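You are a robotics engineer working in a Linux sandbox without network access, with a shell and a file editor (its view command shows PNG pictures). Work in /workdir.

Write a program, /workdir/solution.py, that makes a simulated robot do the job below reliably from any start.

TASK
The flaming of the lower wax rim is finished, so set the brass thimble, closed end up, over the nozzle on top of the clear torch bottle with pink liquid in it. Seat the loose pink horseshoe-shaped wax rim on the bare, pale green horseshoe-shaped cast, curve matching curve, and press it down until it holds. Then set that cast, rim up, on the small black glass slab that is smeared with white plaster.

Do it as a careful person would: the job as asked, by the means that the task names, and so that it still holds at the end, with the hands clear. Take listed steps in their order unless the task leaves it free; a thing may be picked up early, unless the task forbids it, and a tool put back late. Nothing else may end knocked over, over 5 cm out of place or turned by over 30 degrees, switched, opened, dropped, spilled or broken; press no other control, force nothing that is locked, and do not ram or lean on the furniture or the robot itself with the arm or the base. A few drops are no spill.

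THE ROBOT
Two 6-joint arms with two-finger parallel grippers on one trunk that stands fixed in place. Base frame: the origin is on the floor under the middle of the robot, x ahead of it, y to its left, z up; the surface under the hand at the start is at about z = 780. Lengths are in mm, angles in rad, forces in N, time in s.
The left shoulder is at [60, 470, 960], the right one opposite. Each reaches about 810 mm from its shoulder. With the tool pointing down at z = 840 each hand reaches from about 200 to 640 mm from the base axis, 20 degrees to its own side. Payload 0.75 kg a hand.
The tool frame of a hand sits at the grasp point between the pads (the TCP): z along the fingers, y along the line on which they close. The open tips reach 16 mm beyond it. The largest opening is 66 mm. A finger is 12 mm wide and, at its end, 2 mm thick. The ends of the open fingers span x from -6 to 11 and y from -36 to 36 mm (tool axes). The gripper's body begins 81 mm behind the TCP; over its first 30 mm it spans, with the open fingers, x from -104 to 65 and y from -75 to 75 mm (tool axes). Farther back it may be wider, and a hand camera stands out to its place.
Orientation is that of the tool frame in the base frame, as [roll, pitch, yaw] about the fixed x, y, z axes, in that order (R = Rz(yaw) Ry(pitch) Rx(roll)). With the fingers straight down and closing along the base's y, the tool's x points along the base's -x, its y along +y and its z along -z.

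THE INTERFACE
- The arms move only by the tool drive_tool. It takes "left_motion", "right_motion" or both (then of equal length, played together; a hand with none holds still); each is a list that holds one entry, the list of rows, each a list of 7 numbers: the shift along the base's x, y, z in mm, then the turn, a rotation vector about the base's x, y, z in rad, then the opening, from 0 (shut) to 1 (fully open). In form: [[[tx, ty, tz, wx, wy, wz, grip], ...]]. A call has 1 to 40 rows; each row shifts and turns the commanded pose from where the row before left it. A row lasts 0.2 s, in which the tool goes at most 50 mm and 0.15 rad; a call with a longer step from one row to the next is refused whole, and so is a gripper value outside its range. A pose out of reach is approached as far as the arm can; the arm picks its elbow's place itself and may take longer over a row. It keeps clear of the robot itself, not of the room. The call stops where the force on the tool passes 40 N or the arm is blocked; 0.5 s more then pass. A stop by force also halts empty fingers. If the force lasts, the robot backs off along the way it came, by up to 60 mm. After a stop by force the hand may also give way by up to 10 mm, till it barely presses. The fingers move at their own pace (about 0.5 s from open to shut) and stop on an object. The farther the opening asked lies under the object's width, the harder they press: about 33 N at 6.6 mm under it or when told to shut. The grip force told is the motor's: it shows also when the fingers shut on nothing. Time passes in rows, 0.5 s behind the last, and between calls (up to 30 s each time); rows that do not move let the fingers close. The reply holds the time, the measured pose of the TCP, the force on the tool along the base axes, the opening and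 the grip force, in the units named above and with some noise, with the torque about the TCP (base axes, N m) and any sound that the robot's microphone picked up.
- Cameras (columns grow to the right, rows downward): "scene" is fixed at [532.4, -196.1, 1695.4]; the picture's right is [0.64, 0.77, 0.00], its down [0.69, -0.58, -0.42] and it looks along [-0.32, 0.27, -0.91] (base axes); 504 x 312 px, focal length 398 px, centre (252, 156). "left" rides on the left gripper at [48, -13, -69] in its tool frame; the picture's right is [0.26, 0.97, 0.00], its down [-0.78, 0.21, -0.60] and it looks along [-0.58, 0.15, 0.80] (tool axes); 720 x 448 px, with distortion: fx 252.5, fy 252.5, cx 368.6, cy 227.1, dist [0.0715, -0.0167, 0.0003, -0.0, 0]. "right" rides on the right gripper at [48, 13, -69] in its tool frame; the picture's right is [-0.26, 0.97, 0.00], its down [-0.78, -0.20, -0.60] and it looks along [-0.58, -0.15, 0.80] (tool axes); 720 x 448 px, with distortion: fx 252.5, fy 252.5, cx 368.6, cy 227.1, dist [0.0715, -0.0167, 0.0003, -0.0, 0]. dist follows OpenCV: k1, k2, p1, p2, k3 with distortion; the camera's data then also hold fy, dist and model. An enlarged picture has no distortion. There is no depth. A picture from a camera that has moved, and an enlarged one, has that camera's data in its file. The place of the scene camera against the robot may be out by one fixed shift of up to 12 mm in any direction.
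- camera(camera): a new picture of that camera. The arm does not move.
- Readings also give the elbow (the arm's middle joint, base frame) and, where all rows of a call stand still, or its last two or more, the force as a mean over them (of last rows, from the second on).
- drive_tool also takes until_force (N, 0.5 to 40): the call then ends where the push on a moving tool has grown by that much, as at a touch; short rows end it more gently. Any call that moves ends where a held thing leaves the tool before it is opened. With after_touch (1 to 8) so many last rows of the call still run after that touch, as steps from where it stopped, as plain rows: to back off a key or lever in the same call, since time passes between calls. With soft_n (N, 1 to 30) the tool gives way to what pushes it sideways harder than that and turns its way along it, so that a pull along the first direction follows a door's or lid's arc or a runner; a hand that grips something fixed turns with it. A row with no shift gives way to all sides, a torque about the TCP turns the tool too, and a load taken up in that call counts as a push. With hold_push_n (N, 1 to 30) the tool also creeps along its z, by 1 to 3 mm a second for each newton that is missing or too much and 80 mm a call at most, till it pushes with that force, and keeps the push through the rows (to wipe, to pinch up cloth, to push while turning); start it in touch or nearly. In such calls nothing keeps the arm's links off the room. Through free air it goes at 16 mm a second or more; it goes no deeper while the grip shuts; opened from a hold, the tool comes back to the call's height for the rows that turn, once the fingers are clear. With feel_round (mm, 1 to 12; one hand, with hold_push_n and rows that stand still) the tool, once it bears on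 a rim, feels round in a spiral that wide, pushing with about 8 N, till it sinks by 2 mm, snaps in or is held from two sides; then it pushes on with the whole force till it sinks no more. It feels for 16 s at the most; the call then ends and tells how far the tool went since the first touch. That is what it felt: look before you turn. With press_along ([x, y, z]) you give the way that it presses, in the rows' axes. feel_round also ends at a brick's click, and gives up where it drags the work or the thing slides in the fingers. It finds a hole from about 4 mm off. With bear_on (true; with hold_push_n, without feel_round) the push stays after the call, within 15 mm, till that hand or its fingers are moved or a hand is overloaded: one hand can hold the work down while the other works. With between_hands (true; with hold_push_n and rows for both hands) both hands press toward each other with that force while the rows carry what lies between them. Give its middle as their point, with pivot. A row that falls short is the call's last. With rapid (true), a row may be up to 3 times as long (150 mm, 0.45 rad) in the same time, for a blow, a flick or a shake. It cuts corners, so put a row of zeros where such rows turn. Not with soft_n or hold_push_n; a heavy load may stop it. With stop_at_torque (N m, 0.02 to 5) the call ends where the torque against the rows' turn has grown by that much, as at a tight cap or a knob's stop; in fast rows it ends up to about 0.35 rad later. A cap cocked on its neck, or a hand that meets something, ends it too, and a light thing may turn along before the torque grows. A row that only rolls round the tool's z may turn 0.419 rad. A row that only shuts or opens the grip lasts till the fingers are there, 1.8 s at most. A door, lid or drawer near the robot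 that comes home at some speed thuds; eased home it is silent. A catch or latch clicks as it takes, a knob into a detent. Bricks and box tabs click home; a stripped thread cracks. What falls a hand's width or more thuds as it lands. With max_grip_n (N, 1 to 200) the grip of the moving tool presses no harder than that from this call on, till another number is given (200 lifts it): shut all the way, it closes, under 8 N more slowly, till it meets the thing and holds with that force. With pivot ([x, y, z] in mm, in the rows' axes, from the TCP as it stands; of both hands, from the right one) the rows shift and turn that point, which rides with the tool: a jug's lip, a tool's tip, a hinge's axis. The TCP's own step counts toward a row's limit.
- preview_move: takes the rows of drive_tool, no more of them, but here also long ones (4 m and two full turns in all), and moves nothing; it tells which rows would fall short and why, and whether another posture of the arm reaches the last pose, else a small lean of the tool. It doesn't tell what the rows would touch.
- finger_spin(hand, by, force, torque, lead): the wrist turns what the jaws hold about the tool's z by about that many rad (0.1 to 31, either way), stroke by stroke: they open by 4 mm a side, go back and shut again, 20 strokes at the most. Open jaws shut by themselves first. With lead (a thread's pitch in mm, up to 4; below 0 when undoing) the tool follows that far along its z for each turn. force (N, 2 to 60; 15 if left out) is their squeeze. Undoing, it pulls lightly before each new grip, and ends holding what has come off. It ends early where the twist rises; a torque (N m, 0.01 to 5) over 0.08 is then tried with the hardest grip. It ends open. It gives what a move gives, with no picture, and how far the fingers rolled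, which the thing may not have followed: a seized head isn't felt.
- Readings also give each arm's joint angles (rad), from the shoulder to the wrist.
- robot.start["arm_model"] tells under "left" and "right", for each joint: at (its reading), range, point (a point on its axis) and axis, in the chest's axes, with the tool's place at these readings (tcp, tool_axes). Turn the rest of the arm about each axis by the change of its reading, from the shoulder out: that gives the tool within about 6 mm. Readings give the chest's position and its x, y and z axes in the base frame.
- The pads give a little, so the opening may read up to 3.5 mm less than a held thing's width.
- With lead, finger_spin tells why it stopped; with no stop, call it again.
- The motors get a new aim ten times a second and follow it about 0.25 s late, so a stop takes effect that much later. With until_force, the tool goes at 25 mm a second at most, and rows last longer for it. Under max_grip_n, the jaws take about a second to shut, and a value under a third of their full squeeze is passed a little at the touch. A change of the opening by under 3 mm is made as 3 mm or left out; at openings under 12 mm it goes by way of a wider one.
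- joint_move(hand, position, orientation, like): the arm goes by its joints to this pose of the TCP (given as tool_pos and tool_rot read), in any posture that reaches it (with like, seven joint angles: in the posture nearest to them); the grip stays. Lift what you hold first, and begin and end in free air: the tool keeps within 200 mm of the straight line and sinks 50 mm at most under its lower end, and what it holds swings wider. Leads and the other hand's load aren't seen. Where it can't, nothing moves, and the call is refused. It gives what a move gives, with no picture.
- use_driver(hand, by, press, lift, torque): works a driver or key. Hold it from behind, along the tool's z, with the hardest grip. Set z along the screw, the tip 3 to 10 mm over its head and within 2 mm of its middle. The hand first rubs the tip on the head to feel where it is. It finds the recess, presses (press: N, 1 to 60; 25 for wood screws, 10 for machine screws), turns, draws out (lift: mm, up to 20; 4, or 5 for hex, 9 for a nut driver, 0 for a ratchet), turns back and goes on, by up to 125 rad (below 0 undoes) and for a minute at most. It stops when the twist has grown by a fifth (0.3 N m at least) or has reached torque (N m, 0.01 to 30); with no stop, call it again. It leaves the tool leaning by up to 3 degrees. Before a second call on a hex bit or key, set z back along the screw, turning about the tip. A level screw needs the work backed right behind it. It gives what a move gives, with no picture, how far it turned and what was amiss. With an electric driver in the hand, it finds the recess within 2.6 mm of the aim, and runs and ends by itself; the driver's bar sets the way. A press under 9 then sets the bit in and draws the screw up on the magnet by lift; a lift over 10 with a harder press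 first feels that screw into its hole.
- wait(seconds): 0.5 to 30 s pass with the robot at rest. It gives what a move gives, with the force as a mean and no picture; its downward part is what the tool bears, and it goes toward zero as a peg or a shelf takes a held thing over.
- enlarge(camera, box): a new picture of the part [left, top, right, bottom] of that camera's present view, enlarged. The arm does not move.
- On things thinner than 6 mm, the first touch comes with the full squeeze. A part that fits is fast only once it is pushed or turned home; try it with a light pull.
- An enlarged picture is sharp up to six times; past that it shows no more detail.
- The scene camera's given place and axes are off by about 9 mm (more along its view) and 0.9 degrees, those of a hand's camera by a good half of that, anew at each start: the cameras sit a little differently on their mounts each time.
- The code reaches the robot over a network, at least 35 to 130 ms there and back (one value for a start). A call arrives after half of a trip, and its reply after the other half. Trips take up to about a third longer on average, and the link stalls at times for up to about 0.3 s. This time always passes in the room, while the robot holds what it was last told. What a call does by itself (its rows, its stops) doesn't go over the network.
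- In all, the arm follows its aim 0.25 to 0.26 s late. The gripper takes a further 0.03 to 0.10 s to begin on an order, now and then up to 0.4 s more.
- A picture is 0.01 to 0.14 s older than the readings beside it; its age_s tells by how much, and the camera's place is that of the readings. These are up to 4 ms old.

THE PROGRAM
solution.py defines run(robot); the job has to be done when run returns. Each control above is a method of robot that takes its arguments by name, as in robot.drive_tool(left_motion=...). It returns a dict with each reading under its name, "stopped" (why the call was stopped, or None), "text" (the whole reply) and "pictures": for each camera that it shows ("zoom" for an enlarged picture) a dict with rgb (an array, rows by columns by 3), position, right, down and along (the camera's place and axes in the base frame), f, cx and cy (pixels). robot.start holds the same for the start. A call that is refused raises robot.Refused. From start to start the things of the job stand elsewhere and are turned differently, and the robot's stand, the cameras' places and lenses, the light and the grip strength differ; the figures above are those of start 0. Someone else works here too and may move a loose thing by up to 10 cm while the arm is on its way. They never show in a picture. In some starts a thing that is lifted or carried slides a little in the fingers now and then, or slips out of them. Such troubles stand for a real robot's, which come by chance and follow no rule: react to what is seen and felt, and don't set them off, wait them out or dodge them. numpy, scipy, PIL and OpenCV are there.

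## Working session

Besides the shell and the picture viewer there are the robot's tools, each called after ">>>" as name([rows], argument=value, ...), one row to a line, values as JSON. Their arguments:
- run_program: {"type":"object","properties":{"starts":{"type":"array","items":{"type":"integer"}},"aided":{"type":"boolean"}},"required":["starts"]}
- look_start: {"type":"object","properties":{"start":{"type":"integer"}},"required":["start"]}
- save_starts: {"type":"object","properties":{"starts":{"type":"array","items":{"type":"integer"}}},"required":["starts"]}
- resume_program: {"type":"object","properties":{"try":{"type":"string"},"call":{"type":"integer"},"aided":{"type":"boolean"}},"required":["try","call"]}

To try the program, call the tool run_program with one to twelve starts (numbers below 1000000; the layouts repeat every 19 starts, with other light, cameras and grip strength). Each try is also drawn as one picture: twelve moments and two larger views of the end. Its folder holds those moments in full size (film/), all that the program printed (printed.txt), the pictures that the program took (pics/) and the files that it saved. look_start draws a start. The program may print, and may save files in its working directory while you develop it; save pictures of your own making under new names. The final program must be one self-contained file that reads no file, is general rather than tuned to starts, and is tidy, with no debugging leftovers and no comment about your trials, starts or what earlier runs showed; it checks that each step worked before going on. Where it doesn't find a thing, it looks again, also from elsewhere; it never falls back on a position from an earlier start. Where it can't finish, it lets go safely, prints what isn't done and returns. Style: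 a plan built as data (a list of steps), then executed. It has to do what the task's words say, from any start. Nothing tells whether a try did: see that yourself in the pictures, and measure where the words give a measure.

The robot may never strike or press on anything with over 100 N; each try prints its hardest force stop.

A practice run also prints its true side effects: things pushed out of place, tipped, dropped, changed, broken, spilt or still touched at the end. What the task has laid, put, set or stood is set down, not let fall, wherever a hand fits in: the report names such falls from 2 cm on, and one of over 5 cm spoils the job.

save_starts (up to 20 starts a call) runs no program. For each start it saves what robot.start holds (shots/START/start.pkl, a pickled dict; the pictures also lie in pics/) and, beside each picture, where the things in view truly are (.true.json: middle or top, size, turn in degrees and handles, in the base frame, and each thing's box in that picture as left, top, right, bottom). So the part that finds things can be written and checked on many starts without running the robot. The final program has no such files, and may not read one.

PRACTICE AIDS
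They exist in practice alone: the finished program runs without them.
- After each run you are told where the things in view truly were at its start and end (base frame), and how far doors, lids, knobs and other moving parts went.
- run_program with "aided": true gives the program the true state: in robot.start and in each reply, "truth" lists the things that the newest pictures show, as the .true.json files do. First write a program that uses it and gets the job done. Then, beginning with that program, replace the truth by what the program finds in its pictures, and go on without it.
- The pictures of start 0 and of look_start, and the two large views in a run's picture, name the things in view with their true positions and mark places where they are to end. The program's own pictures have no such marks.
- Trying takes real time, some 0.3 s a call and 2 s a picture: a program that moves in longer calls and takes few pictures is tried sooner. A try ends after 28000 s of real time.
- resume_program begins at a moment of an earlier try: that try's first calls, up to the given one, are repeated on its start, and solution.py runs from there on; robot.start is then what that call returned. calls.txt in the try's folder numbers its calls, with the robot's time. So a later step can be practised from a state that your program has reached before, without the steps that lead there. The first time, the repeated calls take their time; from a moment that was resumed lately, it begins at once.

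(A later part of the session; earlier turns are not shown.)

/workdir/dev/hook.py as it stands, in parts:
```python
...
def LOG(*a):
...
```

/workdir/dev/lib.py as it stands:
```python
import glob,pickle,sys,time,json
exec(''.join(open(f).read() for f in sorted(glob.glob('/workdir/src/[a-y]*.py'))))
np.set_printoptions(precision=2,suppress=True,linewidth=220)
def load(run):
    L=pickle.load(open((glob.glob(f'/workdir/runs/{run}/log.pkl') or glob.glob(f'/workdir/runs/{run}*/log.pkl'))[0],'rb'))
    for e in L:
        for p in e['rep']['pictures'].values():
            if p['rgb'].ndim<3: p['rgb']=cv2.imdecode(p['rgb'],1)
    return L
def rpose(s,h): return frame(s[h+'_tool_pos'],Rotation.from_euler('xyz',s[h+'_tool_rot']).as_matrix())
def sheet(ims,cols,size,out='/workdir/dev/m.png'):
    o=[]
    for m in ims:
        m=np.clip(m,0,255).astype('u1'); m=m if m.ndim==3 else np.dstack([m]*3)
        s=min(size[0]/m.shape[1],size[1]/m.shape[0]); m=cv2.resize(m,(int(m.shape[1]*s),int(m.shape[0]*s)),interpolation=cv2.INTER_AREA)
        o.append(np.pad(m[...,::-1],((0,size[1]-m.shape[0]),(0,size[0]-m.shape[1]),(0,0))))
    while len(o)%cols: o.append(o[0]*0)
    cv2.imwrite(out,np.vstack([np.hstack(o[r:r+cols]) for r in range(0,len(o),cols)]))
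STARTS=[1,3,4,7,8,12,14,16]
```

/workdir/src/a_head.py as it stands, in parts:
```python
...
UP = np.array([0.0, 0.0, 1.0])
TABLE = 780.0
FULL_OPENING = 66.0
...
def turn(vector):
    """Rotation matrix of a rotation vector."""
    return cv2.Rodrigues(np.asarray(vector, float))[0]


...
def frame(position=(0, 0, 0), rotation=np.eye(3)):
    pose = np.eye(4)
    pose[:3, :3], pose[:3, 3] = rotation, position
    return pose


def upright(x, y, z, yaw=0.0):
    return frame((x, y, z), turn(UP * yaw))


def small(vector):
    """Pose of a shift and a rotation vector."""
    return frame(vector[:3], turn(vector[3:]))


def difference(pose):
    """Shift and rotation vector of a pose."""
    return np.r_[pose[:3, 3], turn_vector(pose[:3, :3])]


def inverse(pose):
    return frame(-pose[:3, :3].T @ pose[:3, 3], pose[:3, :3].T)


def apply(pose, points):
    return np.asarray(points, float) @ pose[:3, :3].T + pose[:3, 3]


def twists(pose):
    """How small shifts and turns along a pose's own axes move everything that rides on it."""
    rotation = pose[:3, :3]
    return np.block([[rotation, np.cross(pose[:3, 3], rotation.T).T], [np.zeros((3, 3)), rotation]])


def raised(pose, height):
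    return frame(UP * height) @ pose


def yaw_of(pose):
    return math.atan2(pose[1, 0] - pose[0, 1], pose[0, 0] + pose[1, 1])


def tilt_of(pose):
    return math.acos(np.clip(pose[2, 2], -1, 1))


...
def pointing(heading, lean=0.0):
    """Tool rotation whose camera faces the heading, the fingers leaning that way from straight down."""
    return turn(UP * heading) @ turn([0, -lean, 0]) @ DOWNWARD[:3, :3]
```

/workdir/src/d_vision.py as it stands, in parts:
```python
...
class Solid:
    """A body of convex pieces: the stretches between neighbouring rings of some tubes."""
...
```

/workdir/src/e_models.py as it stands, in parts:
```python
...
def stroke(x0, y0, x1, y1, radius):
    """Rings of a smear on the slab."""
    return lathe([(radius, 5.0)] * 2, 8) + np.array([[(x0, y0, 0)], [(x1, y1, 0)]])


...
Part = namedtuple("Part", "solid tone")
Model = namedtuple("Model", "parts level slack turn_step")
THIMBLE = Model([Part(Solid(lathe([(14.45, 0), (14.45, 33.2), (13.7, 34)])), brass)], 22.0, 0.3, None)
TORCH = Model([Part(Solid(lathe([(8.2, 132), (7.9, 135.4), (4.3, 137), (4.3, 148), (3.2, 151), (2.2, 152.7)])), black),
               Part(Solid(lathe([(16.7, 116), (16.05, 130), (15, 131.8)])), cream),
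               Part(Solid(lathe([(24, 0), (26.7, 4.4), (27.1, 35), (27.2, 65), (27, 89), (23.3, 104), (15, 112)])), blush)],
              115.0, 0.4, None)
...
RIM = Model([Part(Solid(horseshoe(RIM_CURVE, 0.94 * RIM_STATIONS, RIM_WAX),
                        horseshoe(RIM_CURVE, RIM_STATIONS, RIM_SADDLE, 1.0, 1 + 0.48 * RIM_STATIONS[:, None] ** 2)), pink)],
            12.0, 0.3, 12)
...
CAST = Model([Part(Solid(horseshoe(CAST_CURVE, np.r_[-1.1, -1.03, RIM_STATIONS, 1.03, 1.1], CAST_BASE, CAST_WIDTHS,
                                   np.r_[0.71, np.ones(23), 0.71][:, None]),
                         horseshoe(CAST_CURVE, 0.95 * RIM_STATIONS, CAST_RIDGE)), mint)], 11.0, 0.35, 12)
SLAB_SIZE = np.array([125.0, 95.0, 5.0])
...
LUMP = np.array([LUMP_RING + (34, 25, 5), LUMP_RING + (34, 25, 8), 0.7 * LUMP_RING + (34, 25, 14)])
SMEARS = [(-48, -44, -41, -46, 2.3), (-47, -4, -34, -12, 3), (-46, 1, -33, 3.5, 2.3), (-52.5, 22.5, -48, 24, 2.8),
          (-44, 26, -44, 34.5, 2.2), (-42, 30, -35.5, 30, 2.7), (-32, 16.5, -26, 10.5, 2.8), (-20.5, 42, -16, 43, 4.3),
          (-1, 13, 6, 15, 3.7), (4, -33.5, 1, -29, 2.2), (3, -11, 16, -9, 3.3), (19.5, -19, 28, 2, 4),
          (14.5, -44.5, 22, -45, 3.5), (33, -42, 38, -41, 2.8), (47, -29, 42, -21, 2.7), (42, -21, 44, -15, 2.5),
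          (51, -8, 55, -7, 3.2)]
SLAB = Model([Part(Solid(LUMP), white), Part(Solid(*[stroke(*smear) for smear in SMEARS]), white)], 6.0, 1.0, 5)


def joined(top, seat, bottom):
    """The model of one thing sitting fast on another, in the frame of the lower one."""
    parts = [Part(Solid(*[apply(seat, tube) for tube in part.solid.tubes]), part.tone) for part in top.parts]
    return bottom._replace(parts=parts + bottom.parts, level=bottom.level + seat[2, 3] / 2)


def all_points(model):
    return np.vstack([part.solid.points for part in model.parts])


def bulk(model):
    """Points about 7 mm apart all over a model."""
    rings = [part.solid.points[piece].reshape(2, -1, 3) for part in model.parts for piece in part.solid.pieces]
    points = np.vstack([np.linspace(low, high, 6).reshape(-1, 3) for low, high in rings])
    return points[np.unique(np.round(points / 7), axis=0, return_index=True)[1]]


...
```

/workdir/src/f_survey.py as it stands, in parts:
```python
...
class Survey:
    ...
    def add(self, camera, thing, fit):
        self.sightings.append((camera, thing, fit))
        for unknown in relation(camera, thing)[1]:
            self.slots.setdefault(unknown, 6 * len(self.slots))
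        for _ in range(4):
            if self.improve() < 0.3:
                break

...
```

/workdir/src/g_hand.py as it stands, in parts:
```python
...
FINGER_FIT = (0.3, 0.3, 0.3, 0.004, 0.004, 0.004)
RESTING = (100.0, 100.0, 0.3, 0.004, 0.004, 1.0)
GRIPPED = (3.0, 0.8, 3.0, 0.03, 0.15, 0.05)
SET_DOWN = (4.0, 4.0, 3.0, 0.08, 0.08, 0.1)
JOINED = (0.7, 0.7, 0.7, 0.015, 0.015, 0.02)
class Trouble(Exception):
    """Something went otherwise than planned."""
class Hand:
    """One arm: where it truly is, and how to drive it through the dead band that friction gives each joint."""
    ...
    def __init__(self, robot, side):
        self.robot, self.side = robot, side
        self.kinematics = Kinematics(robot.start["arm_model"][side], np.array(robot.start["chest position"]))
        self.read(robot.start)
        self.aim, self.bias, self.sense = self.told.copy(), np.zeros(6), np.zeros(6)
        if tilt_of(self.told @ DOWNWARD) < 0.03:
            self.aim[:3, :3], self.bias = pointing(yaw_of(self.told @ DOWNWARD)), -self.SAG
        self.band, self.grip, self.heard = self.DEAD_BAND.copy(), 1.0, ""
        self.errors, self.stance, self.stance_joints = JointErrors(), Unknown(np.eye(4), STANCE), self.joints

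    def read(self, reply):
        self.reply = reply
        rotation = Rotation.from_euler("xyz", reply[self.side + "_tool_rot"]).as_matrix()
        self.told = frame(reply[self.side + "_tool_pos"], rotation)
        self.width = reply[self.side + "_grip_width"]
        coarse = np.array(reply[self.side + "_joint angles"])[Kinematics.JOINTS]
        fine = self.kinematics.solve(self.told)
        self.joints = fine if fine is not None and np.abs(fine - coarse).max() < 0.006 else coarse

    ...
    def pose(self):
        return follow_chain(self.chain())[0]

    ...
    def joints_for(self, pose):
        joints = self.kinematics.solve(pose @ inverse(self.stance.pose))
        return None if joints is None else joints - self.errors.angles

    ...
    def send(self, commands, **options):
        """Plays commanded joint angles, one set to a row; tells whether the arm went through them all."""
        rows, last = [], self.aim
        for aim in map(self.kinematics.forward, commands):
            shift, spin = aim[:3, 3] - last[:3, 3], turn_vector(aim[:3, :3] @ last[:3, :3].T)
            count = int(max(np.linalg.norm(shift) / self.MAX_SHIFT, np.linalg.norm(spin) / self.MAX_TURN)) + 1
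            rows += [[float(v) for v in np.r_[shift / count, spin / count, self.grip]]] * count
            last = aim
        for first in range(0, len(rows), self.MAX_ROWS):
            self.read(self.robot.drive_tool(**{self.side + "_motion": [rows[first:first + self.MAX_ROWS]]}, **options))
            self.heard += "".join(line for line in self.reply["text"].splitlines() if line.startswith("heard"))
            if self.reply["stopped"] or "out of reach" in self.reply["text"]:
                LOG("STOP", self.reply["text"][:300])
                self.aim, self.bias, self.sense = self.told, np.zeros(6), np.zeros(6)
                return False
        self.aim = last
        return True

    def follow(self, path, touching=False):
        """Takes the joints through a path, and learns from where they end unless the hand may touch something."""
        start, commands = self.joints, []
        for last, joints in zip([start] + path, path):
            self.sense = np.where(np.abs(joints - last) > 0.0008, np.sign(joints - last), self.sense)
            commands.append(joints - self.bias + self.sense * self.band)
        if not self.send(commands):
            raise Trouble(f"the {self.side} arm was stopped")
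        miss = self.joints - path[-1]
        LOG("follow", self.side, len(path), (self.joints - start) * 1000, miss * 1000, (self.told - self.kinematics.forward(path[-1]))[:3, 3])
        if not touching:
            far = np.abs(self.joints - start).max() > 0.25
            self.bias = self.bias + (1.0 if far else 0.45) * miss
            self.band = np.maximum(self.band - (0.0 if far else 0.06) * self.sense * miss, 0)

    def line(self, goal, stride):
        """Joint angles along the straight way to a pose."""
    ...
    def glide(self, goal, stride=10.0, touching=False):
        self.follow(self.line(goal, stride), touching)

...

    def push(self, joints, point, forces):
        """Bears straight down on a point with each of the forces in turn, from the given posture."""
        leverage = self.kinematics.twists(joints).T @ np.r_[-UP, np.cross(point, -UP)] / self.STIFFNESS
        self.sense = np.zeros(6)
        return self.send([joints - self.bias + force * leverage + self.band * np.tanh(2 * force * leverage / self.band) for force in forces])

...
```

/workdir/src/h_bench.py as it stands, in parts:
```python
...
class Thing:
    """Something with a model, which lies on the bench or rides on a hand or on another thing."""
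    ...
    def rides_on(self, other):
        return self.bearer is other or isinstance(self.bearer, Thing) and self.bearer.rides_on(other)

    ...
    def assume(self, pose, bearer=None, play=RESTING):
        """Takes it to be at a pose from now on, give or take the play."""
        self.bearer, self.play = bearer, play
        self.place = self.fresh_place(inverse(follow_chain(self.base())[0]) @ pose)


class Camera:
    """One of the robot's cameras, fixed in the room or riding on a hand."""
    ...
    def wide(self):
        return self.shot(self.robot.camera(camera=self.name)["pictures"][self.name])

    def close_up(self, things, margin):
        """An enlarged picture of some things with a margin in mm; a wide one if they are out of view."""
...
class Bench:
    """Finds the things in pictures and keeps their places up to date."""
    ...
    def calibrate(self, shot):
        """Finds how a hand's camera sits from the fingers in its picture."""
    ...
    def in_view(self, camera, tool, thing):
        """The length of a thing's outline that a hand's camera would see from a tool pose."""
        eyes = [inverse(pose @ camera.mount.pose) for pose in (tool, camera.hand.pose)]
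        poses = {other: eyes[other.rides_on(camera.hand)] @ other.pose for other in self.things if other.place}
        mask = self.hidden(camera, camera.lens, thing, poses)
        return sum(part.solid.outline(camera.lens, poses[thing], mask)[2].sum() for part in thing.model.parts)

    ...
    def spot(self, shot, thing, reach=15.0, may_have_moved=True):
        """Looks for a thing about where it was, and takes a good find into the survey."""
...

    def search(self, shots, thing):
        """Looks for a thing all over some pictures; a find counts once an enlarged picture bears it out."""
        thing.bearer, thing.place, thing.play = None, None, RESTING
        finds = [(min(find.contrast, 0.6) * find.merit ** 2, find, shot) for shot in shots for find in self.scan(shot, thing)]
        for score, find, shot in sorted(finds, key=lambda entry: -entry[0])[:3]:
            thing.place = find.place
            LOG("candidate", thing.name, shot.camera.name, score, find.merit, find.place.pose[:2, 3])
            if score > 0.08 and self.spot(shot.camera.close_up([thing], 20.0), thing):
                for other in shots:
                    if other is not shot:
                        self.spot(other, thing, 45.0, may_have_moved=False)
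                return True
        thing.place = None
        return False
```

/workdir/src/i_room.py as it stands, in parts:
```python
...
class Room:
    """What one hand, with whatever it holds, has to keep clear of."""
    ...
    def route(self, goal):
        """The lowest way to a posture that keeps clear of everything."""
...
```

```bash
cd /workdir && cat > src/j_worker.py <<'EOF'


# ------------------------------------------------------------------ handling the things

# Where the fingers take a thing, the headings they may take it from, the lean they like best,
# and the opening and the force with which they then hold it.
Grip = namedtuple("Grip", "point headings lean width force")

# A thing goes onto a target, into one of the seats given in the target's frame. It comes down through the
# heights in turn and may end so many mm beside its seat. If the two make a whole, it is pressed home.
Step = namedtuple("Step", "words thing target grip seats heights tolerance whole", defaults=[None])

ALL_ROUND = np.radians(np.arange(0, 360, 15))
LEANS = (-0.45, -0.3, -0.15, 0.0, 0.15, 0.3, 0.45, 0.6, 0.75)
PINCH = np.array([1.0, 0.0, 11.0])
SIDESTEPS = [np.zeros(3)] + [turn(UP * angle) @ [radius, 0, 0] for radius in (30, 60) for angle in ALL_ROUND[::3]]
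SPARE_SEATS = [upright(x, y, 0, yaw) for x in (260, 300, 340) for y in (-60, -20, 20, 60) for yaw in ALL_ROUND[::3]]
LOOKOUTS = [(330, 130, 1030), (450, 250, 1030), (270, 330, 1030)]
PRESS_FORCES = (5, 9, 13, 17, 21, 25)


def backed(pose, length):
    return pose @ frame(UP * -length)


def aside(step):
    """The step that sets the same thing down on a free part of the bench, within reach of both hands."""
    return step._replace(target="bench", seats=SPARE_SEATS, heights=(20,), tolerance=20.0, whole=None)


class Worker:
    """Carries out steps, by sight."""

    def __init__(self, robot, models):
        self.hands, self.parked = [Hand(robot, side) for side in ("left", "right")], set()
        self.cameras = {hand: Camera(robot, hand.side, hand) for hand in self.hands}
        self.cameras[None] = Camera(robot, "scene")
        self.things = {name: Thing(name, model) for name, model in {**models, "bench": BENCH}.items()}
        self.things["bench"].assume(frame(UP * TABLE), play=FINGER_FIT)
        self.bench = Bench(list(self.things.values()))
        self.first_shots = [camera.shot(robot.start["pictures"][camera.name]) for camera in self.cameras.values()]
        for shot in self.first_shots[:2]:
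            self.bench.calibrate(shot)

    def look_round(self, names):
        for name in names:
            self.bench.search(self.first_shots, self.things[name])

    # ---- moving about

    def room(self, hand, *ignored):
        return Room(hand, self.bench.things, ignored)

    def travel(self, hand, pose):
        others = [other for other in self.hands if other is not hand]
        self.parked.discard(hand)
        hand.follow(Room(hand, self.bench.things, (), others).route(hand.joints_for(pose)))

    def park(self, hand):
        if hand not in self.parked:
            self.travel(hand, frame((230, 330 * hand.sign, 1050), pointing(-0.6 * hand.sign)))
            self.parked.add(hand)

    def go_alone(self, hand, pose):
        for other in self.hands:
            if other is not hand:
                self.park(other)
        self.travel(hand, pose)

    def come_to_view(self, hand, pose, thing):
        """Goes to a pose, or so far beside it that the camera sees the thing well."""
        room, camera = self.room(hand), self.cameras[hand]
        costs = [(room.cost(frame(step) @ pose), step) for step in SIDESTEPS]
        views = [(self.bench.in_view(camera, frame(step) @ pose, thing), cost, step) for cost, step in costs if cost < math.inf]
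        if not views:
            raise Trouble(f"the {hand.side} hand cannot get near the {thing.name}")
        most = max(seen for seen, _, _ in views) + 1.0
        seen, _, step = max(views, key=lambda view: min(view[0] / most, 0.85) - 0.05 * view[1] - 0.003 * np.linalg.norm(view[2]))
        LOG("view", thing.name, step, seen, most)
        self.go_alone(hand, frame(step) @ pose)

    # ---- looking

    def locate(self, thing):
        """Searches the bench for a thing: from where the cameras are, then from elsewhere."""
        if self.bench.search([camera.wide() for camera in self.cameras.values()], thing):
            return
        for x, y, z in LOOKOUTS:
            for hand in self.hands:
                self.go_alone(hand, frame((x, y * hand.sign, z), pointing(-0.5 * hand.sign, 0.55)))
                if self.bench.search([self.cameras[hand].wide(), self.cameras[None].wide()], thing):
                    return
        raise Trouble(f"the {thing.name} is nowhere to be seen")

    def look(self, hand, *things):
        """Fits anew those of the things that a hand's camera should see; gives those that it did see."""
        camera = self.cameras[hand]
        if hand.grip == 0 and not hand.holding():
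            raise Trouble(f"the {hand.side} hand has lost its hold")
        things = [thing for thing in things if self.bench.in_view(camera, hand.pose, thing) > 60]
        shot = things and camera.close_up(things, 16.0)
        seen = [thing for thing in things if self.bench.spot(shot, thing)]
        for thing in things:
            if thing not in seen and thing.bearer is not hand:
                self.bench.forget(thing)
                raise Trouble(f"the {thing.name} is not where it was")
        return seen

    def align(self, hand, goal, things, tolerance):
        """Glides to a goal that is worked out anew after each look at the things."""
        for _ in range(4):
            hand.glide(goal())
            self.look(hand, *things)
            miss = difference(inverse(hand.pose) @ goal())
            LOG("align", miss * [1, 1, 1, 57, 57, 57])
            if np.abs(miss * [1, 1, 0.4, 25, 25, 25]).max() < tolerance:
                return

    def seated(self, step):
        """Whether the thing is in one of its seats."""
        thing, target = self.things[step.thing], self.things[step.target]
        for seat in step.seats:
            miss = inverse(target.pose @ seat) @ thing.pose
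            if (np.linalg.norm(miss[:2, 3]) < step.tolerance and abs(miss[2, 3]) < 3.5 and tilt_of(miss) < 0.11
                    and abs(yaw_of(miss)) < 0.14):
                return True
        return False

    # ---- choosing

    def best_seat(self, room, step, grasp, bound=math.inf):
        """The cost of the easiest seat for a thing held in a grasp, and that seat."""
        best = (bound, None)
        for seat in step.seats:
            cost = room.cost(self.things[step.target].pose @ seat @ grasp, best[0], step.heights[0])
            best = (cost, seat) if cost < best[0] else best
        return best

    def best_grasp(self, step):
        """The hand, and the tool's pose in the thing's frame, that suit both ends of a step best."""
        thing, target, best = self.things[step.thing], self.things[step.target], (math.inf, None, None)
        for hand in self.hands:
            fetch, deliver = self.room(hand, thing, thing.bearer), self.room(hand, thing, target)
            for lean in LEANS:
                grasps = [frame(step.grip.point, pointing(heading, lean)) @ frame(-PINCH) for heading in step.grip.headings]
                costs = np.array([fetch.cost(thing.pose @ grasp, best[0], 40.0) for grasp in grasps]) + 2 * (lean - step.grip.lean) ** 2
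                for k in np.argsort(costs)[:2]:
                    if costs[k] < best[0]:
                        cost, seat = self.best_seat(deliver, step, grasps[k], best[0] - costs[k])
                        best = best if seat is None else (costs[k] + cost, hand, grasps[k])
        LOG("grasp", best[0], best[1] and best[1].side, best[1] and (thing.pose @ best[2])[:3, 2] * 57)
        return best[1:]

    # ---- skills

    def take(self, hand, thing, grasp, grip):
        self.come_to_view(hand, backed(thing.pose @ grasp, 70.0), thing)
        self.look(hand, thing)
        self.align(hand, lambda: backed(thing.pose @ grasp, 32.0), [thing], 3.0)
        self.align(hand, lambda: thing.pose @ grasp, [thing], 2.0)
        hand.shut(grip.width, grip.force)
        LOG("width", hand.width, hand.squeeze)
        if not hand.holding():
            raise Trouble(f"the fingers missed the {thing.name}")
        play = difference(inverse(hand.pose) @ thing.pose @ grasp) * [1, 0, 1, 0, 1, 0]
        thing.assume(hand.pose @ small(play) @ inverse(grasp), hand, GRIPPED)

    def set_down(self, hand, step, seat):
        thing, target = self.things[step.thing], self.things[step.target]

        def goal(height):
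            return raised(target.pose @ seat @ inverse(thing.place.pose), height)

        self.come_to_view(hand, goal(step.heights[0] + 12), target)
        self.look(hand, thing, target)
        for height in step.heights:
            self.align(hand, lambda: goal(height), [thing, target], 1.5)
        touched = hand.lower(goal(0))
        self.look(hand, thing, target)
        LOG("rel", difference(inverse(target.pose @ seat) @ thing.pose) * [1, 1, 1, 57, 57, 57])
        if not (touched and self.seated(step)):
            hand.glide(raised(hand.pose, step.heights[0]))
            raise Trouble(f"the {thing.name} did not come to rest on the {target.name}")

    def fasten(self, hand, step):
        """Presses the held thing home, then tries the joint with a light pull."""
        thing, target = self.things[step.thing], self.things[step.target]
        hand.press(thing.pose[:3, 3], PRESS_FORCES)
        self.look(hand, thing, target)
        LOG("rel", difference(inverse(target.pose @ step.seats[0]) @ thing.pose) * [1, 1, 1, 57, 57, 57])
        down, lying = hand.pose, target.pose
        target.assume(lying, thing, JOINED)
        try:
            hand.glide(raised(down, 16.0))
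            shot = self.cameras[hand].close_up([thing, target], 16.0)
            self.bench.spot(shot, thing)
            holds = hand.holding() and self.bench.spot(shot, target, may_have_moved=False)
            if holds:
                hand.lower(down)
                lying = target.pose
        finally:
            target.assume(upright(*lying[:2, 3], TABLE, yaw_of(lying)))
        if not holds:
            raise Trouble(f"the {thing.name} does not hold on the {target.name}")

    def let_go(self, hand, step):
        """Opens the hand, draws it back and looks whether the thing stays in its seat."""
        thing, target = self.things[step.thing], self.things[step.target]
        thing.assume(thing.pose, target, SET_DOWN)
        hand.open()
        hand.glide(backed(hand.pose, 55.0))
        seen = self.look(hand, target, thing)
        LOG("rel", difference(inverse(target.pose) @ thing.pose) * [1, 1, 1, 57, 57, 57])
        if thing not in seen or not self.seated(step):
            raise Trouble(f"the {thing.name} is not well seated on the {target.name}")

    def take_stock(self, step):
        """Opens a hand that has lost its hold, and finds what is missing."""
        thing, target = self.things[step.thing], self.things[step.target]
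        for hand in self.hands:
            if hand.grip == 0 and not hand.holding():
                hand.open()
                hand.glide(raised(hand.pose, 45.0))
                self.bench.forget(thing)
        for needed in (target, thing):
            if needed.place is None:
                self.locate(needed)

    def carry_out(self, step):
        thing, target = self.things[step.thing], self.things[step.target]
        self.take_stock(step)
        if thing.bearer not in self.hands:
            hand, grasp = self.best_grasp(step)
            if hand is None and step.target != "bench":
                self.carry_out(aside(step))
                hand, grasp = self.best_grasp(step)
            if hand is None:
                raise Trouble(f"no hand can take the {thing.name} to the {target.name}")
            self.take(hand, thing, grasp, step.grip)
            if not (step.whole and self.seated(step)):
                hand.glide(raised(hand.pose, 25.0))
                self.look(hand, thing)
        hand = thing.bearer
        if not self.seated(step):
            _, seat = self.best_seat(self.room(hand, target), step, inverse(thing.place.pose))
            if seat is None and step.target != "bench":
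                self.carry_out(aside(step))
            if seat is None:
                raise Trouble(f"the {hand.side} hand cannot bring the {thing.name} to the {target.name}")
            self.set_down(hand, step, seat)
        if step.whole:
            self.fasten(hand, step)
        self.let_go(hand, step)
        if step.whole:
            self.things[step.whole].assume(target.pose)
            self.bench.forget(target)
EOF
cat > src/k_plan.py <<'EOF'


# ------------------------------------------------------------------ the job

def seats_on_slab():
    """For each turn that has one, the best place at which the cast stands well inside the slab and off the lump."""
    (low, high), seats = (LUMP.min((0, 1))[:2], LUMP.max((0, 1))[:2]), []
    places = np.mgrid[-32:0:2, -14:12:2].reshape(2, -1).T
    for yaw in ALL_ROUND:
        points = apply(upright(0, 0, 0, yaw), all_points(CAST))
        spread = points[:, :2] + places[:, None]
        edge = (SLAB_SIZE[:2] / 2 - np.abs(spread[:, points[:, 2] < 1])).min((1, 2))
        gap = np.linalg.norm(spread - np.clip(spread, low, high), axis=2).min(1)
        margins = np.minimum(edge, gap)
        LOG(round(math.degrees(yaw)), places[margins.argmax()], edge[margins.argmax()], gap[margins.argmax()])
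        if margins.max() > 4.5:
            seats.append(upright(*places[margins.argmax()], SLAB_SIZE[2], yaw))
    return seats


RIM_SEAT = frame((-0.2, -3.0, 13.0))
MODELS = {"thimble": THIMBLE, "torch": TORCH, "rim": RIM, "cast": CAST, "slab": SLAB}
WHOLES = {"cast with the rim": joined(RIM, RIM_SEAT, CAST)}

THIMBLE_GRIP = Grip((0, 0, 17), ALL_ROUND, 0.0, 29.0, 15)
RIM_GRIP = Grip((0, 0, 15.5), np.radians([90, -90]), 0.2, 47.0, 11)
CAST_GRIP = RIM_GRIP._replace(point=apply(RIM_SEAT, RIM_GRIP.point))
ATTEMPTS = 8


def plan():
    return [
        Step("set the thimble over the torch's nozzle", "thimble", "torch", THIMBLE_GRIP,
             [upright(0, 0, 128.5, yaw) for yaw in ALL_ROUND], (39, 20), 6.0),
        Step("seat the rim on the cast and press it until it holds", "rim", "cast", RIM_GRIP,
             [RIM_SEAT], (22, 10), 4.0, whole="cast with the rim"),
        Step("set the cast on the slab", "cast with the rim", "slab", CAST_GRIP, seats_on_slab(), (22, 12), 7.0),
    ]


def run(robot):
    worker = Worker(robot, {**MODELS, **WHOLES})
    worker.look_round(MODELS)
    for step in plan():
        for _ in range(ATTEMPTS):
            try:
                worker.carry_out(step)
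                break
            except Trouble as trouble:
                LOG("TROUBLE", trouble)
                print(trouble)
        else:
            print("Not done:", step.words)
            return
    for hand in worker.hands:
        worker.park(hand)
EOF
python3 - <<'EOF'
p='src/g_hand.py'; s=open(p).read()
s=s.replace('''        self.robot, self.side = robot, side
''','''        self.robot, self.side, self.sign = robot, side, 1 if side == "left" else -1
''')
s=s.replace("self.band, self.grip, self.heard = self.DEAD_BAND.copy(), 1.0, \"\"","self.band, self.grip, self.load_width, self.snapped = self.DEAD_BAND.copy(), 1.0, 0.0, False")
s=s.replace('''        self.width = reply[self.side + "_grip_width"]
''','''        self.width, self.squeeze = reply[self.side + "_grip_width"], reply[self.side + "_finger_force"]
''')
s=s.replace('''            self.heard += "".join(line for line in self.reply["text"].splitlines() if line.startswith("heard"))
''','''            self.snapped |= any(line.startswith("heard") and "snap" in line for line in self.reply["text"].splitlines())
''')
s=s.replace('''LOG("STOP", self.reply["text"][:300])''','''LOG("STOP", self.reply["stopped"], self.told[:3, 3])''')
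s=s.replace('''raise Trouble(f"the {self.side} arm was stopped")''','''raise Trouble(self.reply["stopped"] or f"the {self.side} arm fell short")''')
old=s[s.index('    def push('):]
new='''    def lower(self, goal):
        """Comes down to a pose, and a little past it, until the arm is held up; tells whether it was."""
        for depth in (0.0, 3.0, 6.0, 9.0):
            self.glide(raised(goal, -depth), 4.0, touching=True)
            LOG("touch", depth, (self.pose - goal)[:3, 3], self.reply[self.side + "_wrist_force"])
            if depth and self.pose[2, 3] > goal[2, 3] - depth + 2.5:
                return True
        return False

    def press(self, point, forces):
        """Bears straight down on a point with ever more of the forces until there is a snap, then eases off."""
        leverage = self.kinematics.twists(self.joints).T @ np.r_[-UP, np.cross(point, -UP)] / self.STIFFNESS
        rest, last, self.sense, before = self.joints - self.bias, 0.0, np.zeros(6), self.pose

        def ramp(start, end):
            return self.send([rest + force * leverage + self.band * np.tanh(2 * force * leverage / self.band)
                              for force in np.r_[np.linspace(start, end, 5)[1:], end]])

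        for force in forces:
            if not ramp(last, force):
                return
            last = force
            LOG("press", force, (self.pose - before)[:3, 3], self.reply[self.side + "_wrist_force"], self.width, self.squeeze)
            if self.snapped:
                break
        ramp(last, 0.0)
        self.snapped = False

    def move_fingers(self, grip, force, done):
        """Moves the fingers while the arm rests."""
        self.grip, self.sense, rest = grip, np.zeros(6), self.joints - self.bias
        for _ in range(6):
            self.send([rest] * 4, max_grip_n=force)
            if done():
                break

    def open(self):
        self.move_fingers(1.0, 200, lambda: self.width > FULL_OPENING - 3)

    def shut(self, width, force):
        """Shuts the fingers with a force on something of about that width."""
        self.load_width = width
        self.move_fingers(0.0, force, lambda: self.squeeze > 0.6 * force or self.width < width - 8)

    def holding(self):
        return self.squeeze > 3 and abs(self.width - self.load_width) < 8
'''
s=s.replace(old,new)
open(p,'w').write(s)

p='src/e_models.py'; s=open(p).read()
s=s.replace('''SLAB = Model([Part(Solid(LUMP), white), Part(Solid(*[stroke(*smear) for smear in SMEARS]), white)], 6.0, 1.0, 5)
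''','''SLAB = Model([Part(Solid(LUMP), white), Part(Solid(*[stroke(*smear) for smear in SMEARS]), white)], 6.0, 1.0, 5)

BENCH = Model([], 0.0, 0.0, None)
''')
s=s.replace("points = np.vstack([np.linspace(low, high, 6).reshape(-1, 3) for low, high in rings])","points = np.vstack([np.zeros((0, 3))] + [np.linspace(low, high, 6).reshape(-1, 3) for low, high in rings])")
open(p,'w').write(s)

p='src/h_bench.py'; s=open(p).read()
s=s.replace('''    def search(self, shots, thing):
        """Looks for a thing all over some pictures; a find counts once an enlarged picture bears it out."""
        thing.bearer, thing.place, thing.play = None, None, RESTING
''','''    def forget(self, thing):
        """Gives up the place of a thing and of what rides on it."""
        for other in [other for other in self.things if other is thing or other.rides_on(thing)]:
            other.bearer, other.place, other.play = None, None, RESTING

    def search(self, shots, thing):
        """Looks for a thing all over some pictures; a find counts once an enlarged picture bears it out."""
''')
open(p,'w').write(s)
EOF
cd dev; export OMP_NUM_THREADS=1; python3 -c "
from lib import *
import lib
lib.LOG=lambda *a: print(*[round(float(x),1) if isinstance(x,float) else x for x in a],end=' | ')
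print(len(seats_on_slab()))
"
```

```text
0 [-28 -14] 2.3 3.8 | 15 [-22 -14] 2.8 3.6 | 30 [-16 -14] 3.6 2.3 | 45 [-14 -14] 3.0 3.8 | 60 [-12 -14] 5.5 3.6 | 75 [-14 -14] 6.3 5.3 | 90 [-20 -10] 5.3 6.4 | 105 [-18  -6] 3.2 2.9 | 120 [-16  -4] 0.6 0.0 | 135 [-16   0] 1.4 0.0 | 150 [-18   0] 2.0 1.7 | 165 [-20  -2] 4.1 4.0 | 180 [-24  -4] 6.6 7.9 | 195 [-28   0] 6.2 7.2 | 210 [-30   2] 4.7 4.9 | 225 [-32   0] 2.4 1.5 | 240 [-32  -2] 3.0 2.6 | 255 [-32  -8] 2.2 1.1 | 270 [-28 -12] 3.6 3.5 | 285 [-26 -14] 7.0 7.0 | 300 [-22 -10] 11.3 11.0 | 315 [-26 -12] 8.8 10.7 | 330 [-30 -14] 6.3 6.6 | 345 [-32 -14] 3.3 4.2 | 9
```

```bash
cd /workdir; ls; ls src dev; wc -l src/*.py; cat dev/mk.sh; cat dev/hook.py
```

```text
__pycache__
dev
pics
runs
shots
solution.py
src
start0
dev:
_t.py
a1.py
a2.py
a3.py
a4.py
a6.py
a7.py
a8.py
a9.py
ba.py
bundle.pkl
bundle.py
carve.py
e3.py
e4.py
e5.py
e6.py
e7.py
e8.py
errfit.py
exp2_head.py
exp_head.py
fing.png
fit_cast.png
fit_rim.png
fitfinger.py
fitshape.py
grip.py
hook.py
kin.py
lib.py
m.png
m2.png
mk.sh
mont.py
plate.py
replay.py
seqs.pkl
shapes.pkl
sheet.py
sheet0.png
sheet1.png
show.sh
slab.npy
src_v1
stiff.py
stiff2.py
stiff3.py
stiff4.py
stiff5.py
stiff6.py
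t0.py
t_det.py
t_kin.py
truth.py
v1.py
v2.py
v3.py
v4.py

src:
a_head.py
b_arm.py
d_vision.py
e_models.py
f_survey.py
g_hand.py
h_bench.py
i_room.py
j_worker.py
k_plan.py
   87 src/a_head.py
   58 src/b_arm.py
  106 src/d_vision.py
  208 src/e_models.py
  109 src/f_survey.py
  164 src/g_hand.py
  193 src/h_bench.py
   98 src/i_room.py
  256 src/j_worker.py
   56 src/k_plan.py
 1335 total
cd /workdir; cat src/[a-y]*.py $1 dev/hook.py > solution.py; python3 -m py_compile solution.py


import pickle, time, os
np.set_printoptions(precision=1, suppress=True, linewidth=220)
DEV = dict(truth={}, n=0, last={}, file=None, calls=0)
TN = {'thimble': 'tall snuffing thimble', 'torch': 'alcohol torch', 'rim': 'lower wax rim', 'cast': 'lower jaw cast', 'slab': 'mixing slab'}
def fmt(x):
    if isinstance(x, (float, np.floating)): return f'{x:.2f}'
    return str(x)
def LOG(*a):
    if DEV['file'] is None: DEV['file'] = open('dev.txt', 'w', buffering=1)
    if a[0] == 'examine':
        _, shot, hidden, thing, fit, contrast = a; DEV['last'][id(fit)] = (hidden, contrast, fit); return
    if a[0] in ('accept', 'reject'):
        thing, shot, find = a[1:4]; DEV['n'] += 1; txt = ''
        if find.fit is not None:
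            hidden, contrast, _ = DEV['last'][id(find.fit)]; p = shot.picture
            im = np.clip(np.exp(np.moveaxis(p.colours, 0, 2)) * shot.camera.grey - 8, 0, 255).astype('u1')[..., ::-1].copy(); cov = hidden.copy()
            for part in thing.model.parts:
                X, n, l = part.solid.outline(p, find.fit.pose, cov)
                if len(X):
                    for u in p.project(apply(find.fit.pose, X)): cv2.circle(im, tuple((u * 8).astype(int)), 9, (255, 0, 0) if a[0] == 'accept' else (0, 0, 255), -1, cv2.LINE_AA, 3)
            im[cv2.morphologyEx(hidden, cv2.MORPH_GRADIENT, np.ones((2, 2))) > 0] = (0, 200, 200)
            cv2.imwrite(f"v{DEV['n']:03d}_{thing.name}.jpg", im)
            txt = f'con {contrast:.2f} ag {find.fit.agreement:.2f} len {find.fit.length:.0f}'
        if a[0] == 'accept':
            P = thing.pose; T = DEV['truth'].get(TN[thing.name]); mid = {'thimble': 17, 'torch': 63, 'rim': 10.4, 'cast': 10.5, 'slab': 2.5}[thing.name]
            txt += f" sur {fmt(a[4])} at {apply(P, UP * mid)} yaw {math.degrees(yaw_of(P)):.1f} tilt {math.degrees(tilt_of(P)):.1f}"
            if thing.bearer: txt += f" rel {difference(thing.place.pose @ (DOWNWARD if isinstance(thing.bearer, Hand) and 0 else np.eye(4)))[:3]} miss {thing.place.miss() * [1, 1, 1, 57, 57, 57]}"
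            if T: txt += f" TRUE {T['centre']} {T.get('yaw')} {T.get('tilt')}"
        a = (a[0], f"v{DEV['n']:03d}", thing.name, shot.camera.name, f'merit {find.merit:.2f}', txt); DEV['last'] = dict(list(DEV['last'].items())[-30:])
    print(f"[{DEV['calls']}]", *map(fmt, a), file=DEV['file'])
class Rec:
    def __init__(s, r):
        s.r = r; s.start = r.start; s.Refused = r.Refused; s.log = [dict(f='start', rep=s.pack(r.start), k={})]; s.note(r.start)
    def note(s, rep):
        for t in rep.get('truth', []): DEV['truth'][t['name']] = t
    def pack(s, rep):
        return {**rep, 'pictures': {c: {**p, 'rgb': cv2.imencode('.png', p['rgb'])[1]} for c, p in rep['pictures'].items()}}
    def __getattr__(s, n):
        def f(**k):
            rep = getattr(s.r, n)(**k); s.log.append(dict(f=n, k=k, rep=s.pack(rep))); s.note(rep); DEV['calls'] += 1
            if n == 'drive_tool':
                first = rep['text'].split('clock:')[0].strip(); extra = [l for l in rep['text'].split('\n') if 'sound' in l or 'heard' in l]
                if first or extra: LOG('TEXT', first, extra)
            return rep
        return f
    def save(s): pickle.dump(s.log, open('log.pkl', 'wb'))
plain_run = run
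def run(robot):
    rb = Rec(robot)
    try: plain_run(rb)
    finally: rb.save()
```

```bash
cd /workdir; cat src/a_head.py src/b_arm.py src/d_vision.py
```

```text
import math
from collections import namedtuple

import cv2
import numpy as np
from scipy.linalg import block_diag
from scipy.spatial.transform import Rotation

UP = np.array([0.0, 0.0, 1.0])
TABLE = 780.0
FULL_OPENING = 66.0
DOWNWARD = np.diag([-1.0, 1.0, -1.0, 1.0])


# ------------------------------------------------------------------ geometry

def turn(vector):
    """Rotation matrix of a rotation vector."""
    return cv2.Rodrigues(np.asarray(vector, float))[0]


def turn_vector(matrix):
    return Rotation.from_matrix(matrix).as_rotvec()


def frame(position=(0, 0, 0), rotation=np.eye(3)):
    pose = np.eye(4)
    pose[:3, :3], pose[:3, 3] = rotation, position
    return pose


def upright(x, y, z, yaw=0.0):
    return frame((x, y, z), turn(UP * yaw))


def small(vector):
    """Pose of a shift and a rotation vector."""
    return frame(vector[:3], turn(vector[3:]))


def difference(pose):
    """Shift and rotation vector of a pose."""
    return np.r_[pose[:3, 3], turn_vector(pose[:3, :3])]


def inverse(pose):
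    return frame(-pose[:3, :3].T @ pose[:3, 3], pose[:3, :3].T)


def apply(pose, points):
    return np.asarray(points, float) @ pose[:3, :3].T + pose[:3, 3]


def twists(pose):
    """How small shifts and turns along a pose's own axes move everything that rides on it."""
    rotation = pose[:3, :3]
    return np.block([[rotation, np.cross(pose[:3, 3], rotation.T).T], [np.zeros((3, 3)), rotation]])


def raised(pose, height):
    return frame(UP * height) @ pose


def yaw_of(pose):
    return math.atan2(pose[1, 0] - pose[0, 1], pose[0, 0] + pose[1, 1])


def tilt_of(pose):
    return math.acos(np.clip(pose[2, 2], -1, 1))


def wrapped(angle):
    return (angle + math.pi) % (2 * math.pi) - math.pi


def unit(vector):
    return vector / np.linalg.norm(vector, axis=-1, keepdims=True)


def angle_about(axis, a, b):
    """The turn about the axis that takes a toward b."""
    return math.atan2(np.linalg.det([axis, a, b]), a @ b - (a @ axis) * (b @ axis))


def pointing(heading, lean=0.0):
    """Tool rotation whose camera faces the heading, the fingers leaning that way from straight down."""
    return turn(UP * heading) @ turn([0, -lean, 0]) @ DOWNWARD[:3, :3]


# ------------------------------------------------------------------ the arms

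class Kinematics:
    """One arm's six joints, the last three of which meet in the wrist."""

    JOINTS = [0, 1, 3, 4, 5, 6]

    def __init__(self, model, chest):
        self.rest = np.array(model["at"])[self.JOINTS]
        self.limits = np.array(model["range"])[self.JOINTS]
        self.points = np.array(model["point"])[self.JOINTS] + chest
        self.axes = unit(np.array(model["axis"])[self.JOINTS])
        rotation = Rotation.from_matrix(np.array(model["tool_axes"]).T).as_matrix()
        self.tool = frame(np.array(model["tcp"]) + chest, rotation)
        self.shoulder, self.elbow, self.wrist = self.points[[1, 2, 4]]
        self.links = np.linalg.norm([self.elbow - self.shoulder, self.wrist - self.elbow], axis=1)

    def chain(self, joints):
        """How each link has moved from its place in the model."""
        moved = [np.eye(4)]
        for axis, point, angle in zip(self.axes, self.points, joints - self.rest):
            rotation = turn(axis * angle)
            moved.append(moved[-1] @ frame(point - rotation @ point, rotation))
        return moved[1:]

    def forward(self, joints):
        return self.chain(joints)[-1] @ self.tool

    def twists(self, joints):
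        """How each joint moves everything that rides on the tool."""
        chain = self.chain(joints)
        axes = np.array([link[:3, :3] @ axis for link, axis in zip(chain, self.axes)])
        points = np.array([apply(link, point) for link, point in zip(chain, self.points)])
        return np.vstack([np.cross(points, axes).T, axes.T])

    def solve(self, pose):
        """Joint angles for a tool pose with the elbow up; None beyond the arm's length."""
        motion = pose @ inverse(self.tool)
        reach, first = apply(motion, self.wrist) - self.shoulder, self.wrist - self.shoulder
        upper, fore = self.links
        bend = [(v @ v - upper ** 2 - fore ** 2) / (2 * upper * fore) for v in (reach, first)]
        if abs(bend[0]) >= 1:
            return None
        a = self.axes
        q = np.zeros(6)
        q[0] = angle_about(a[0], first, reach)
        q[2] = math.acos(bend[0]) - math.acos(bend[1])
        bent = self.elbow - self.shoulder + turn(a[2] * q[2]) @ (self.wrist - self.elbow)
        q[1] = angle_about(a[1], bent, turn(-a[0] * q[0]) @ reach)
        rest = (turn(a[0] * q[0]) @ turn(a[1] * q[1]) @ turn(a[2] * q[2])).T @ motion[:3, :3]
        along = rest @ a[5]
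        offset = angle_about(a[4], a[3], a[5])
        q[4] = math.copysign(math.acos(np.clip(a[3] @ along, -1, 1)), offset) - offset
        q[3] = angle_about(a[3], turn(a[4] * q[4]) @ a[5], along)
        q[5] = angle_about(a[5], a[4], (turn(a[3] * q[3]) @ turn(a[4] * q[4])).T @ rest @ a[4])
        return wrapped(q + self.rest)


# ------------------------------------------------------------------ pictures and outlines

def told_place(data):
    """The pose of a picture's camera as the robot tells it."""
    axes = Rotation.from_matrix(np.column_stack([data["right"], data["down"], data["along"]]))
    return frame(data["position"], axes.as_matrix())


def sample(image, pixels, border=cv2.BORDER_REPLICATE):
    pixels = pixels.astype(np.float32)
    return cv2.remap(image, pixels[..., 0], pixels[..., 1], cv2.INTER_LINEAR, borderMode=border)


class Picture:
    """A picture, its colours held as logarithms of their ratio to the bench's grey."""

    def __init__(self, data, grey=np.ones(3)):
        rgb = cv2.GaussianBlur(data["rgb"].astype(np.float32), (0, 0), 0.8)
        self.colours = np.moveaxis(np.log((rgb + 8) / grey).astype(np.float32), 2, 0)
        self.size = np.array(rgb.shape[1::-1])
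        self.focal = np.array([data["f"], data.get("fy", data["f"])])
        self.centre = np.array([data["cx"], data["cy"]]) - 0.5
        self.bulge = np.array(data.get("dist", (0, 0)))[:2]

    def project(self, points):
        """Pixels of points given in the camera's frame."""
        slopes = points[..., :2] / np.maximum(points[..., 2:], 5.0)
        square = np.minimum((slopes ** 2).sum(-1, keepdims=True), 3.5)
        return slopes * (1 + self.bulge[0] * square + self.bulge[1] * square ** 2) * self.focal + self.centre

    def blank(self):
        return np.zeros(self.size[::-1], np.uint8)

    def shows(self, pixels, hidden):
        """Which of these pixels lie inside the picture and outside a mask."""
        return sample(1 - hidden, pixels[None], cv2.BORDER_CONSTANT)[0] > 0


class Chart:
    """A square grid on the xy plane of a pose, on which a camera's view can be laid out."""

    def __init__(self, plane, reach, step):
        self.plane, self.step, self.half = plane, step, int(reach / step)

    def blank(self):
        return np.zeros((2 * self.half + 1,) * 2, np.uint8)

    def points(self):
        line = np.arange(-self.half, self.half + 1) * self.step
        return apply(self.plane, np.stack(np.meshgrid(line, line, [0.0]), -1)[:, :, 0])

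    def project(self, points):
        """Grid places of points given in the camera's frame."""
        into = inverse(self.plane)
        eye, rays = into[:3, 3], points @ into[:3, :3].T
        return (eye[:2] - rays[:, :2] * eye[2] / np.minimum(rays[:, 2:], -0.25 * abs(eye[2]))) / self.step + self.half


class Solid:
    """A body of convex pieces: the stretches between neighbouring rings of some tubes."""

    def __init__(self, *tubes):
        self.tubes, self.points = tubes, np.vstack([tube.reshape(-1, 3) for tube in tubes])
        self.pieces, first = [], 0
        for count, around, _ in (tube.shape for tube in tubes):
            self.pieces += [first + np.arange(k * around, (k + 2) * around) for k in range(count - 1)]
            first += count * around

    def cover(self, picture, pose, mask):
        """Marks what it covers in a mask and gives each piece's hull; the pose is in the camera's frame."""
        pixels = np.clip(picture.project(apply(pose, self.points)), -9000, 9000).astype(np.float32)
        hulls = [piece[cv2.convexHull(pixels[piece], returnPoints=False)[:, 0]] for piece in self.pieces]
        for hull in hulls:
            cv2.fillConvexPoly(mask, np.round(pixels[hull] * 8).astype(np.int32), 1, shift=3)
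        return hulls

    def outline(self, picture, pose, hidden):
        """Points on its visible outline, their outward normals in the picture and the length each stands for.

        What it covers is added to the mask of hidden pixels.
        """
        edges = np.vstack([np.column_stack([hull, np.roll(hull, -1)]) for hull in self.cover(picture, pose, hidden)])
        ends = picture.project(apply(pose, self.points))[edges]
        way = ends[:, 1] - ends[:, 0]
        lengths = np.linalg.norm(way, axis=1) * max(pose[2, 3], 20.0) / picture.focal[0]
        counts = np.clip(np.ceil(lengths / 1.5), 1, 60).astype(int)
        edge = np.repeat(np.arange(len(edges)), counts)
        share = ((np.arange(len(edge)) - (counts.cumsum() - counts)[edge] + 0.5) / counts[edge])[:, None]
        points = self.points[edges[edge, 0]] * (1 - share) + self.points[edges[edge, 1]] * share
        normals = unit(way[edge, ::-1] * [1, -1] + 1e-9)
        pixels = picture.project(apply(pose, points))
        seen = picture.shows(pixels + 2.5 * normals, hidden) & ((pixels > 3) & (pixels < picture.size - 4)).all(1)
        return points[seen], normals[seen], (lengths / counts)[edge][seen]


def find_edges(tone, pixels, normals, reach):
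    """How far along each normal the tone falls most steeply, and by how much it falls there."""
    steps = np.arange(-reach - 3, reach + 4)
    profile = sample(tone, pixels[:, None] + normals[:, None] * steps[:, None])
    fall = profile[:, :-4] + profile[:, 1:-3] - profile[:, 3:-1] - profile[:, 4:]
    best = 1 + (fall * (1 - 0.4 * (steps[2:-2] / reach) ** 2))[:, 1:-1].argmax(1)
    before, peak, after = (fall[np.arange(len(fall)), best + k] for k in (-1, 0, 1))
    bend = np.minimum(before - 2 * peak + after, -1e-9)
    return steps[2:-2][best] + np.clip(0.5 * (before - after) / bend, -1, 1), peak / 2
```

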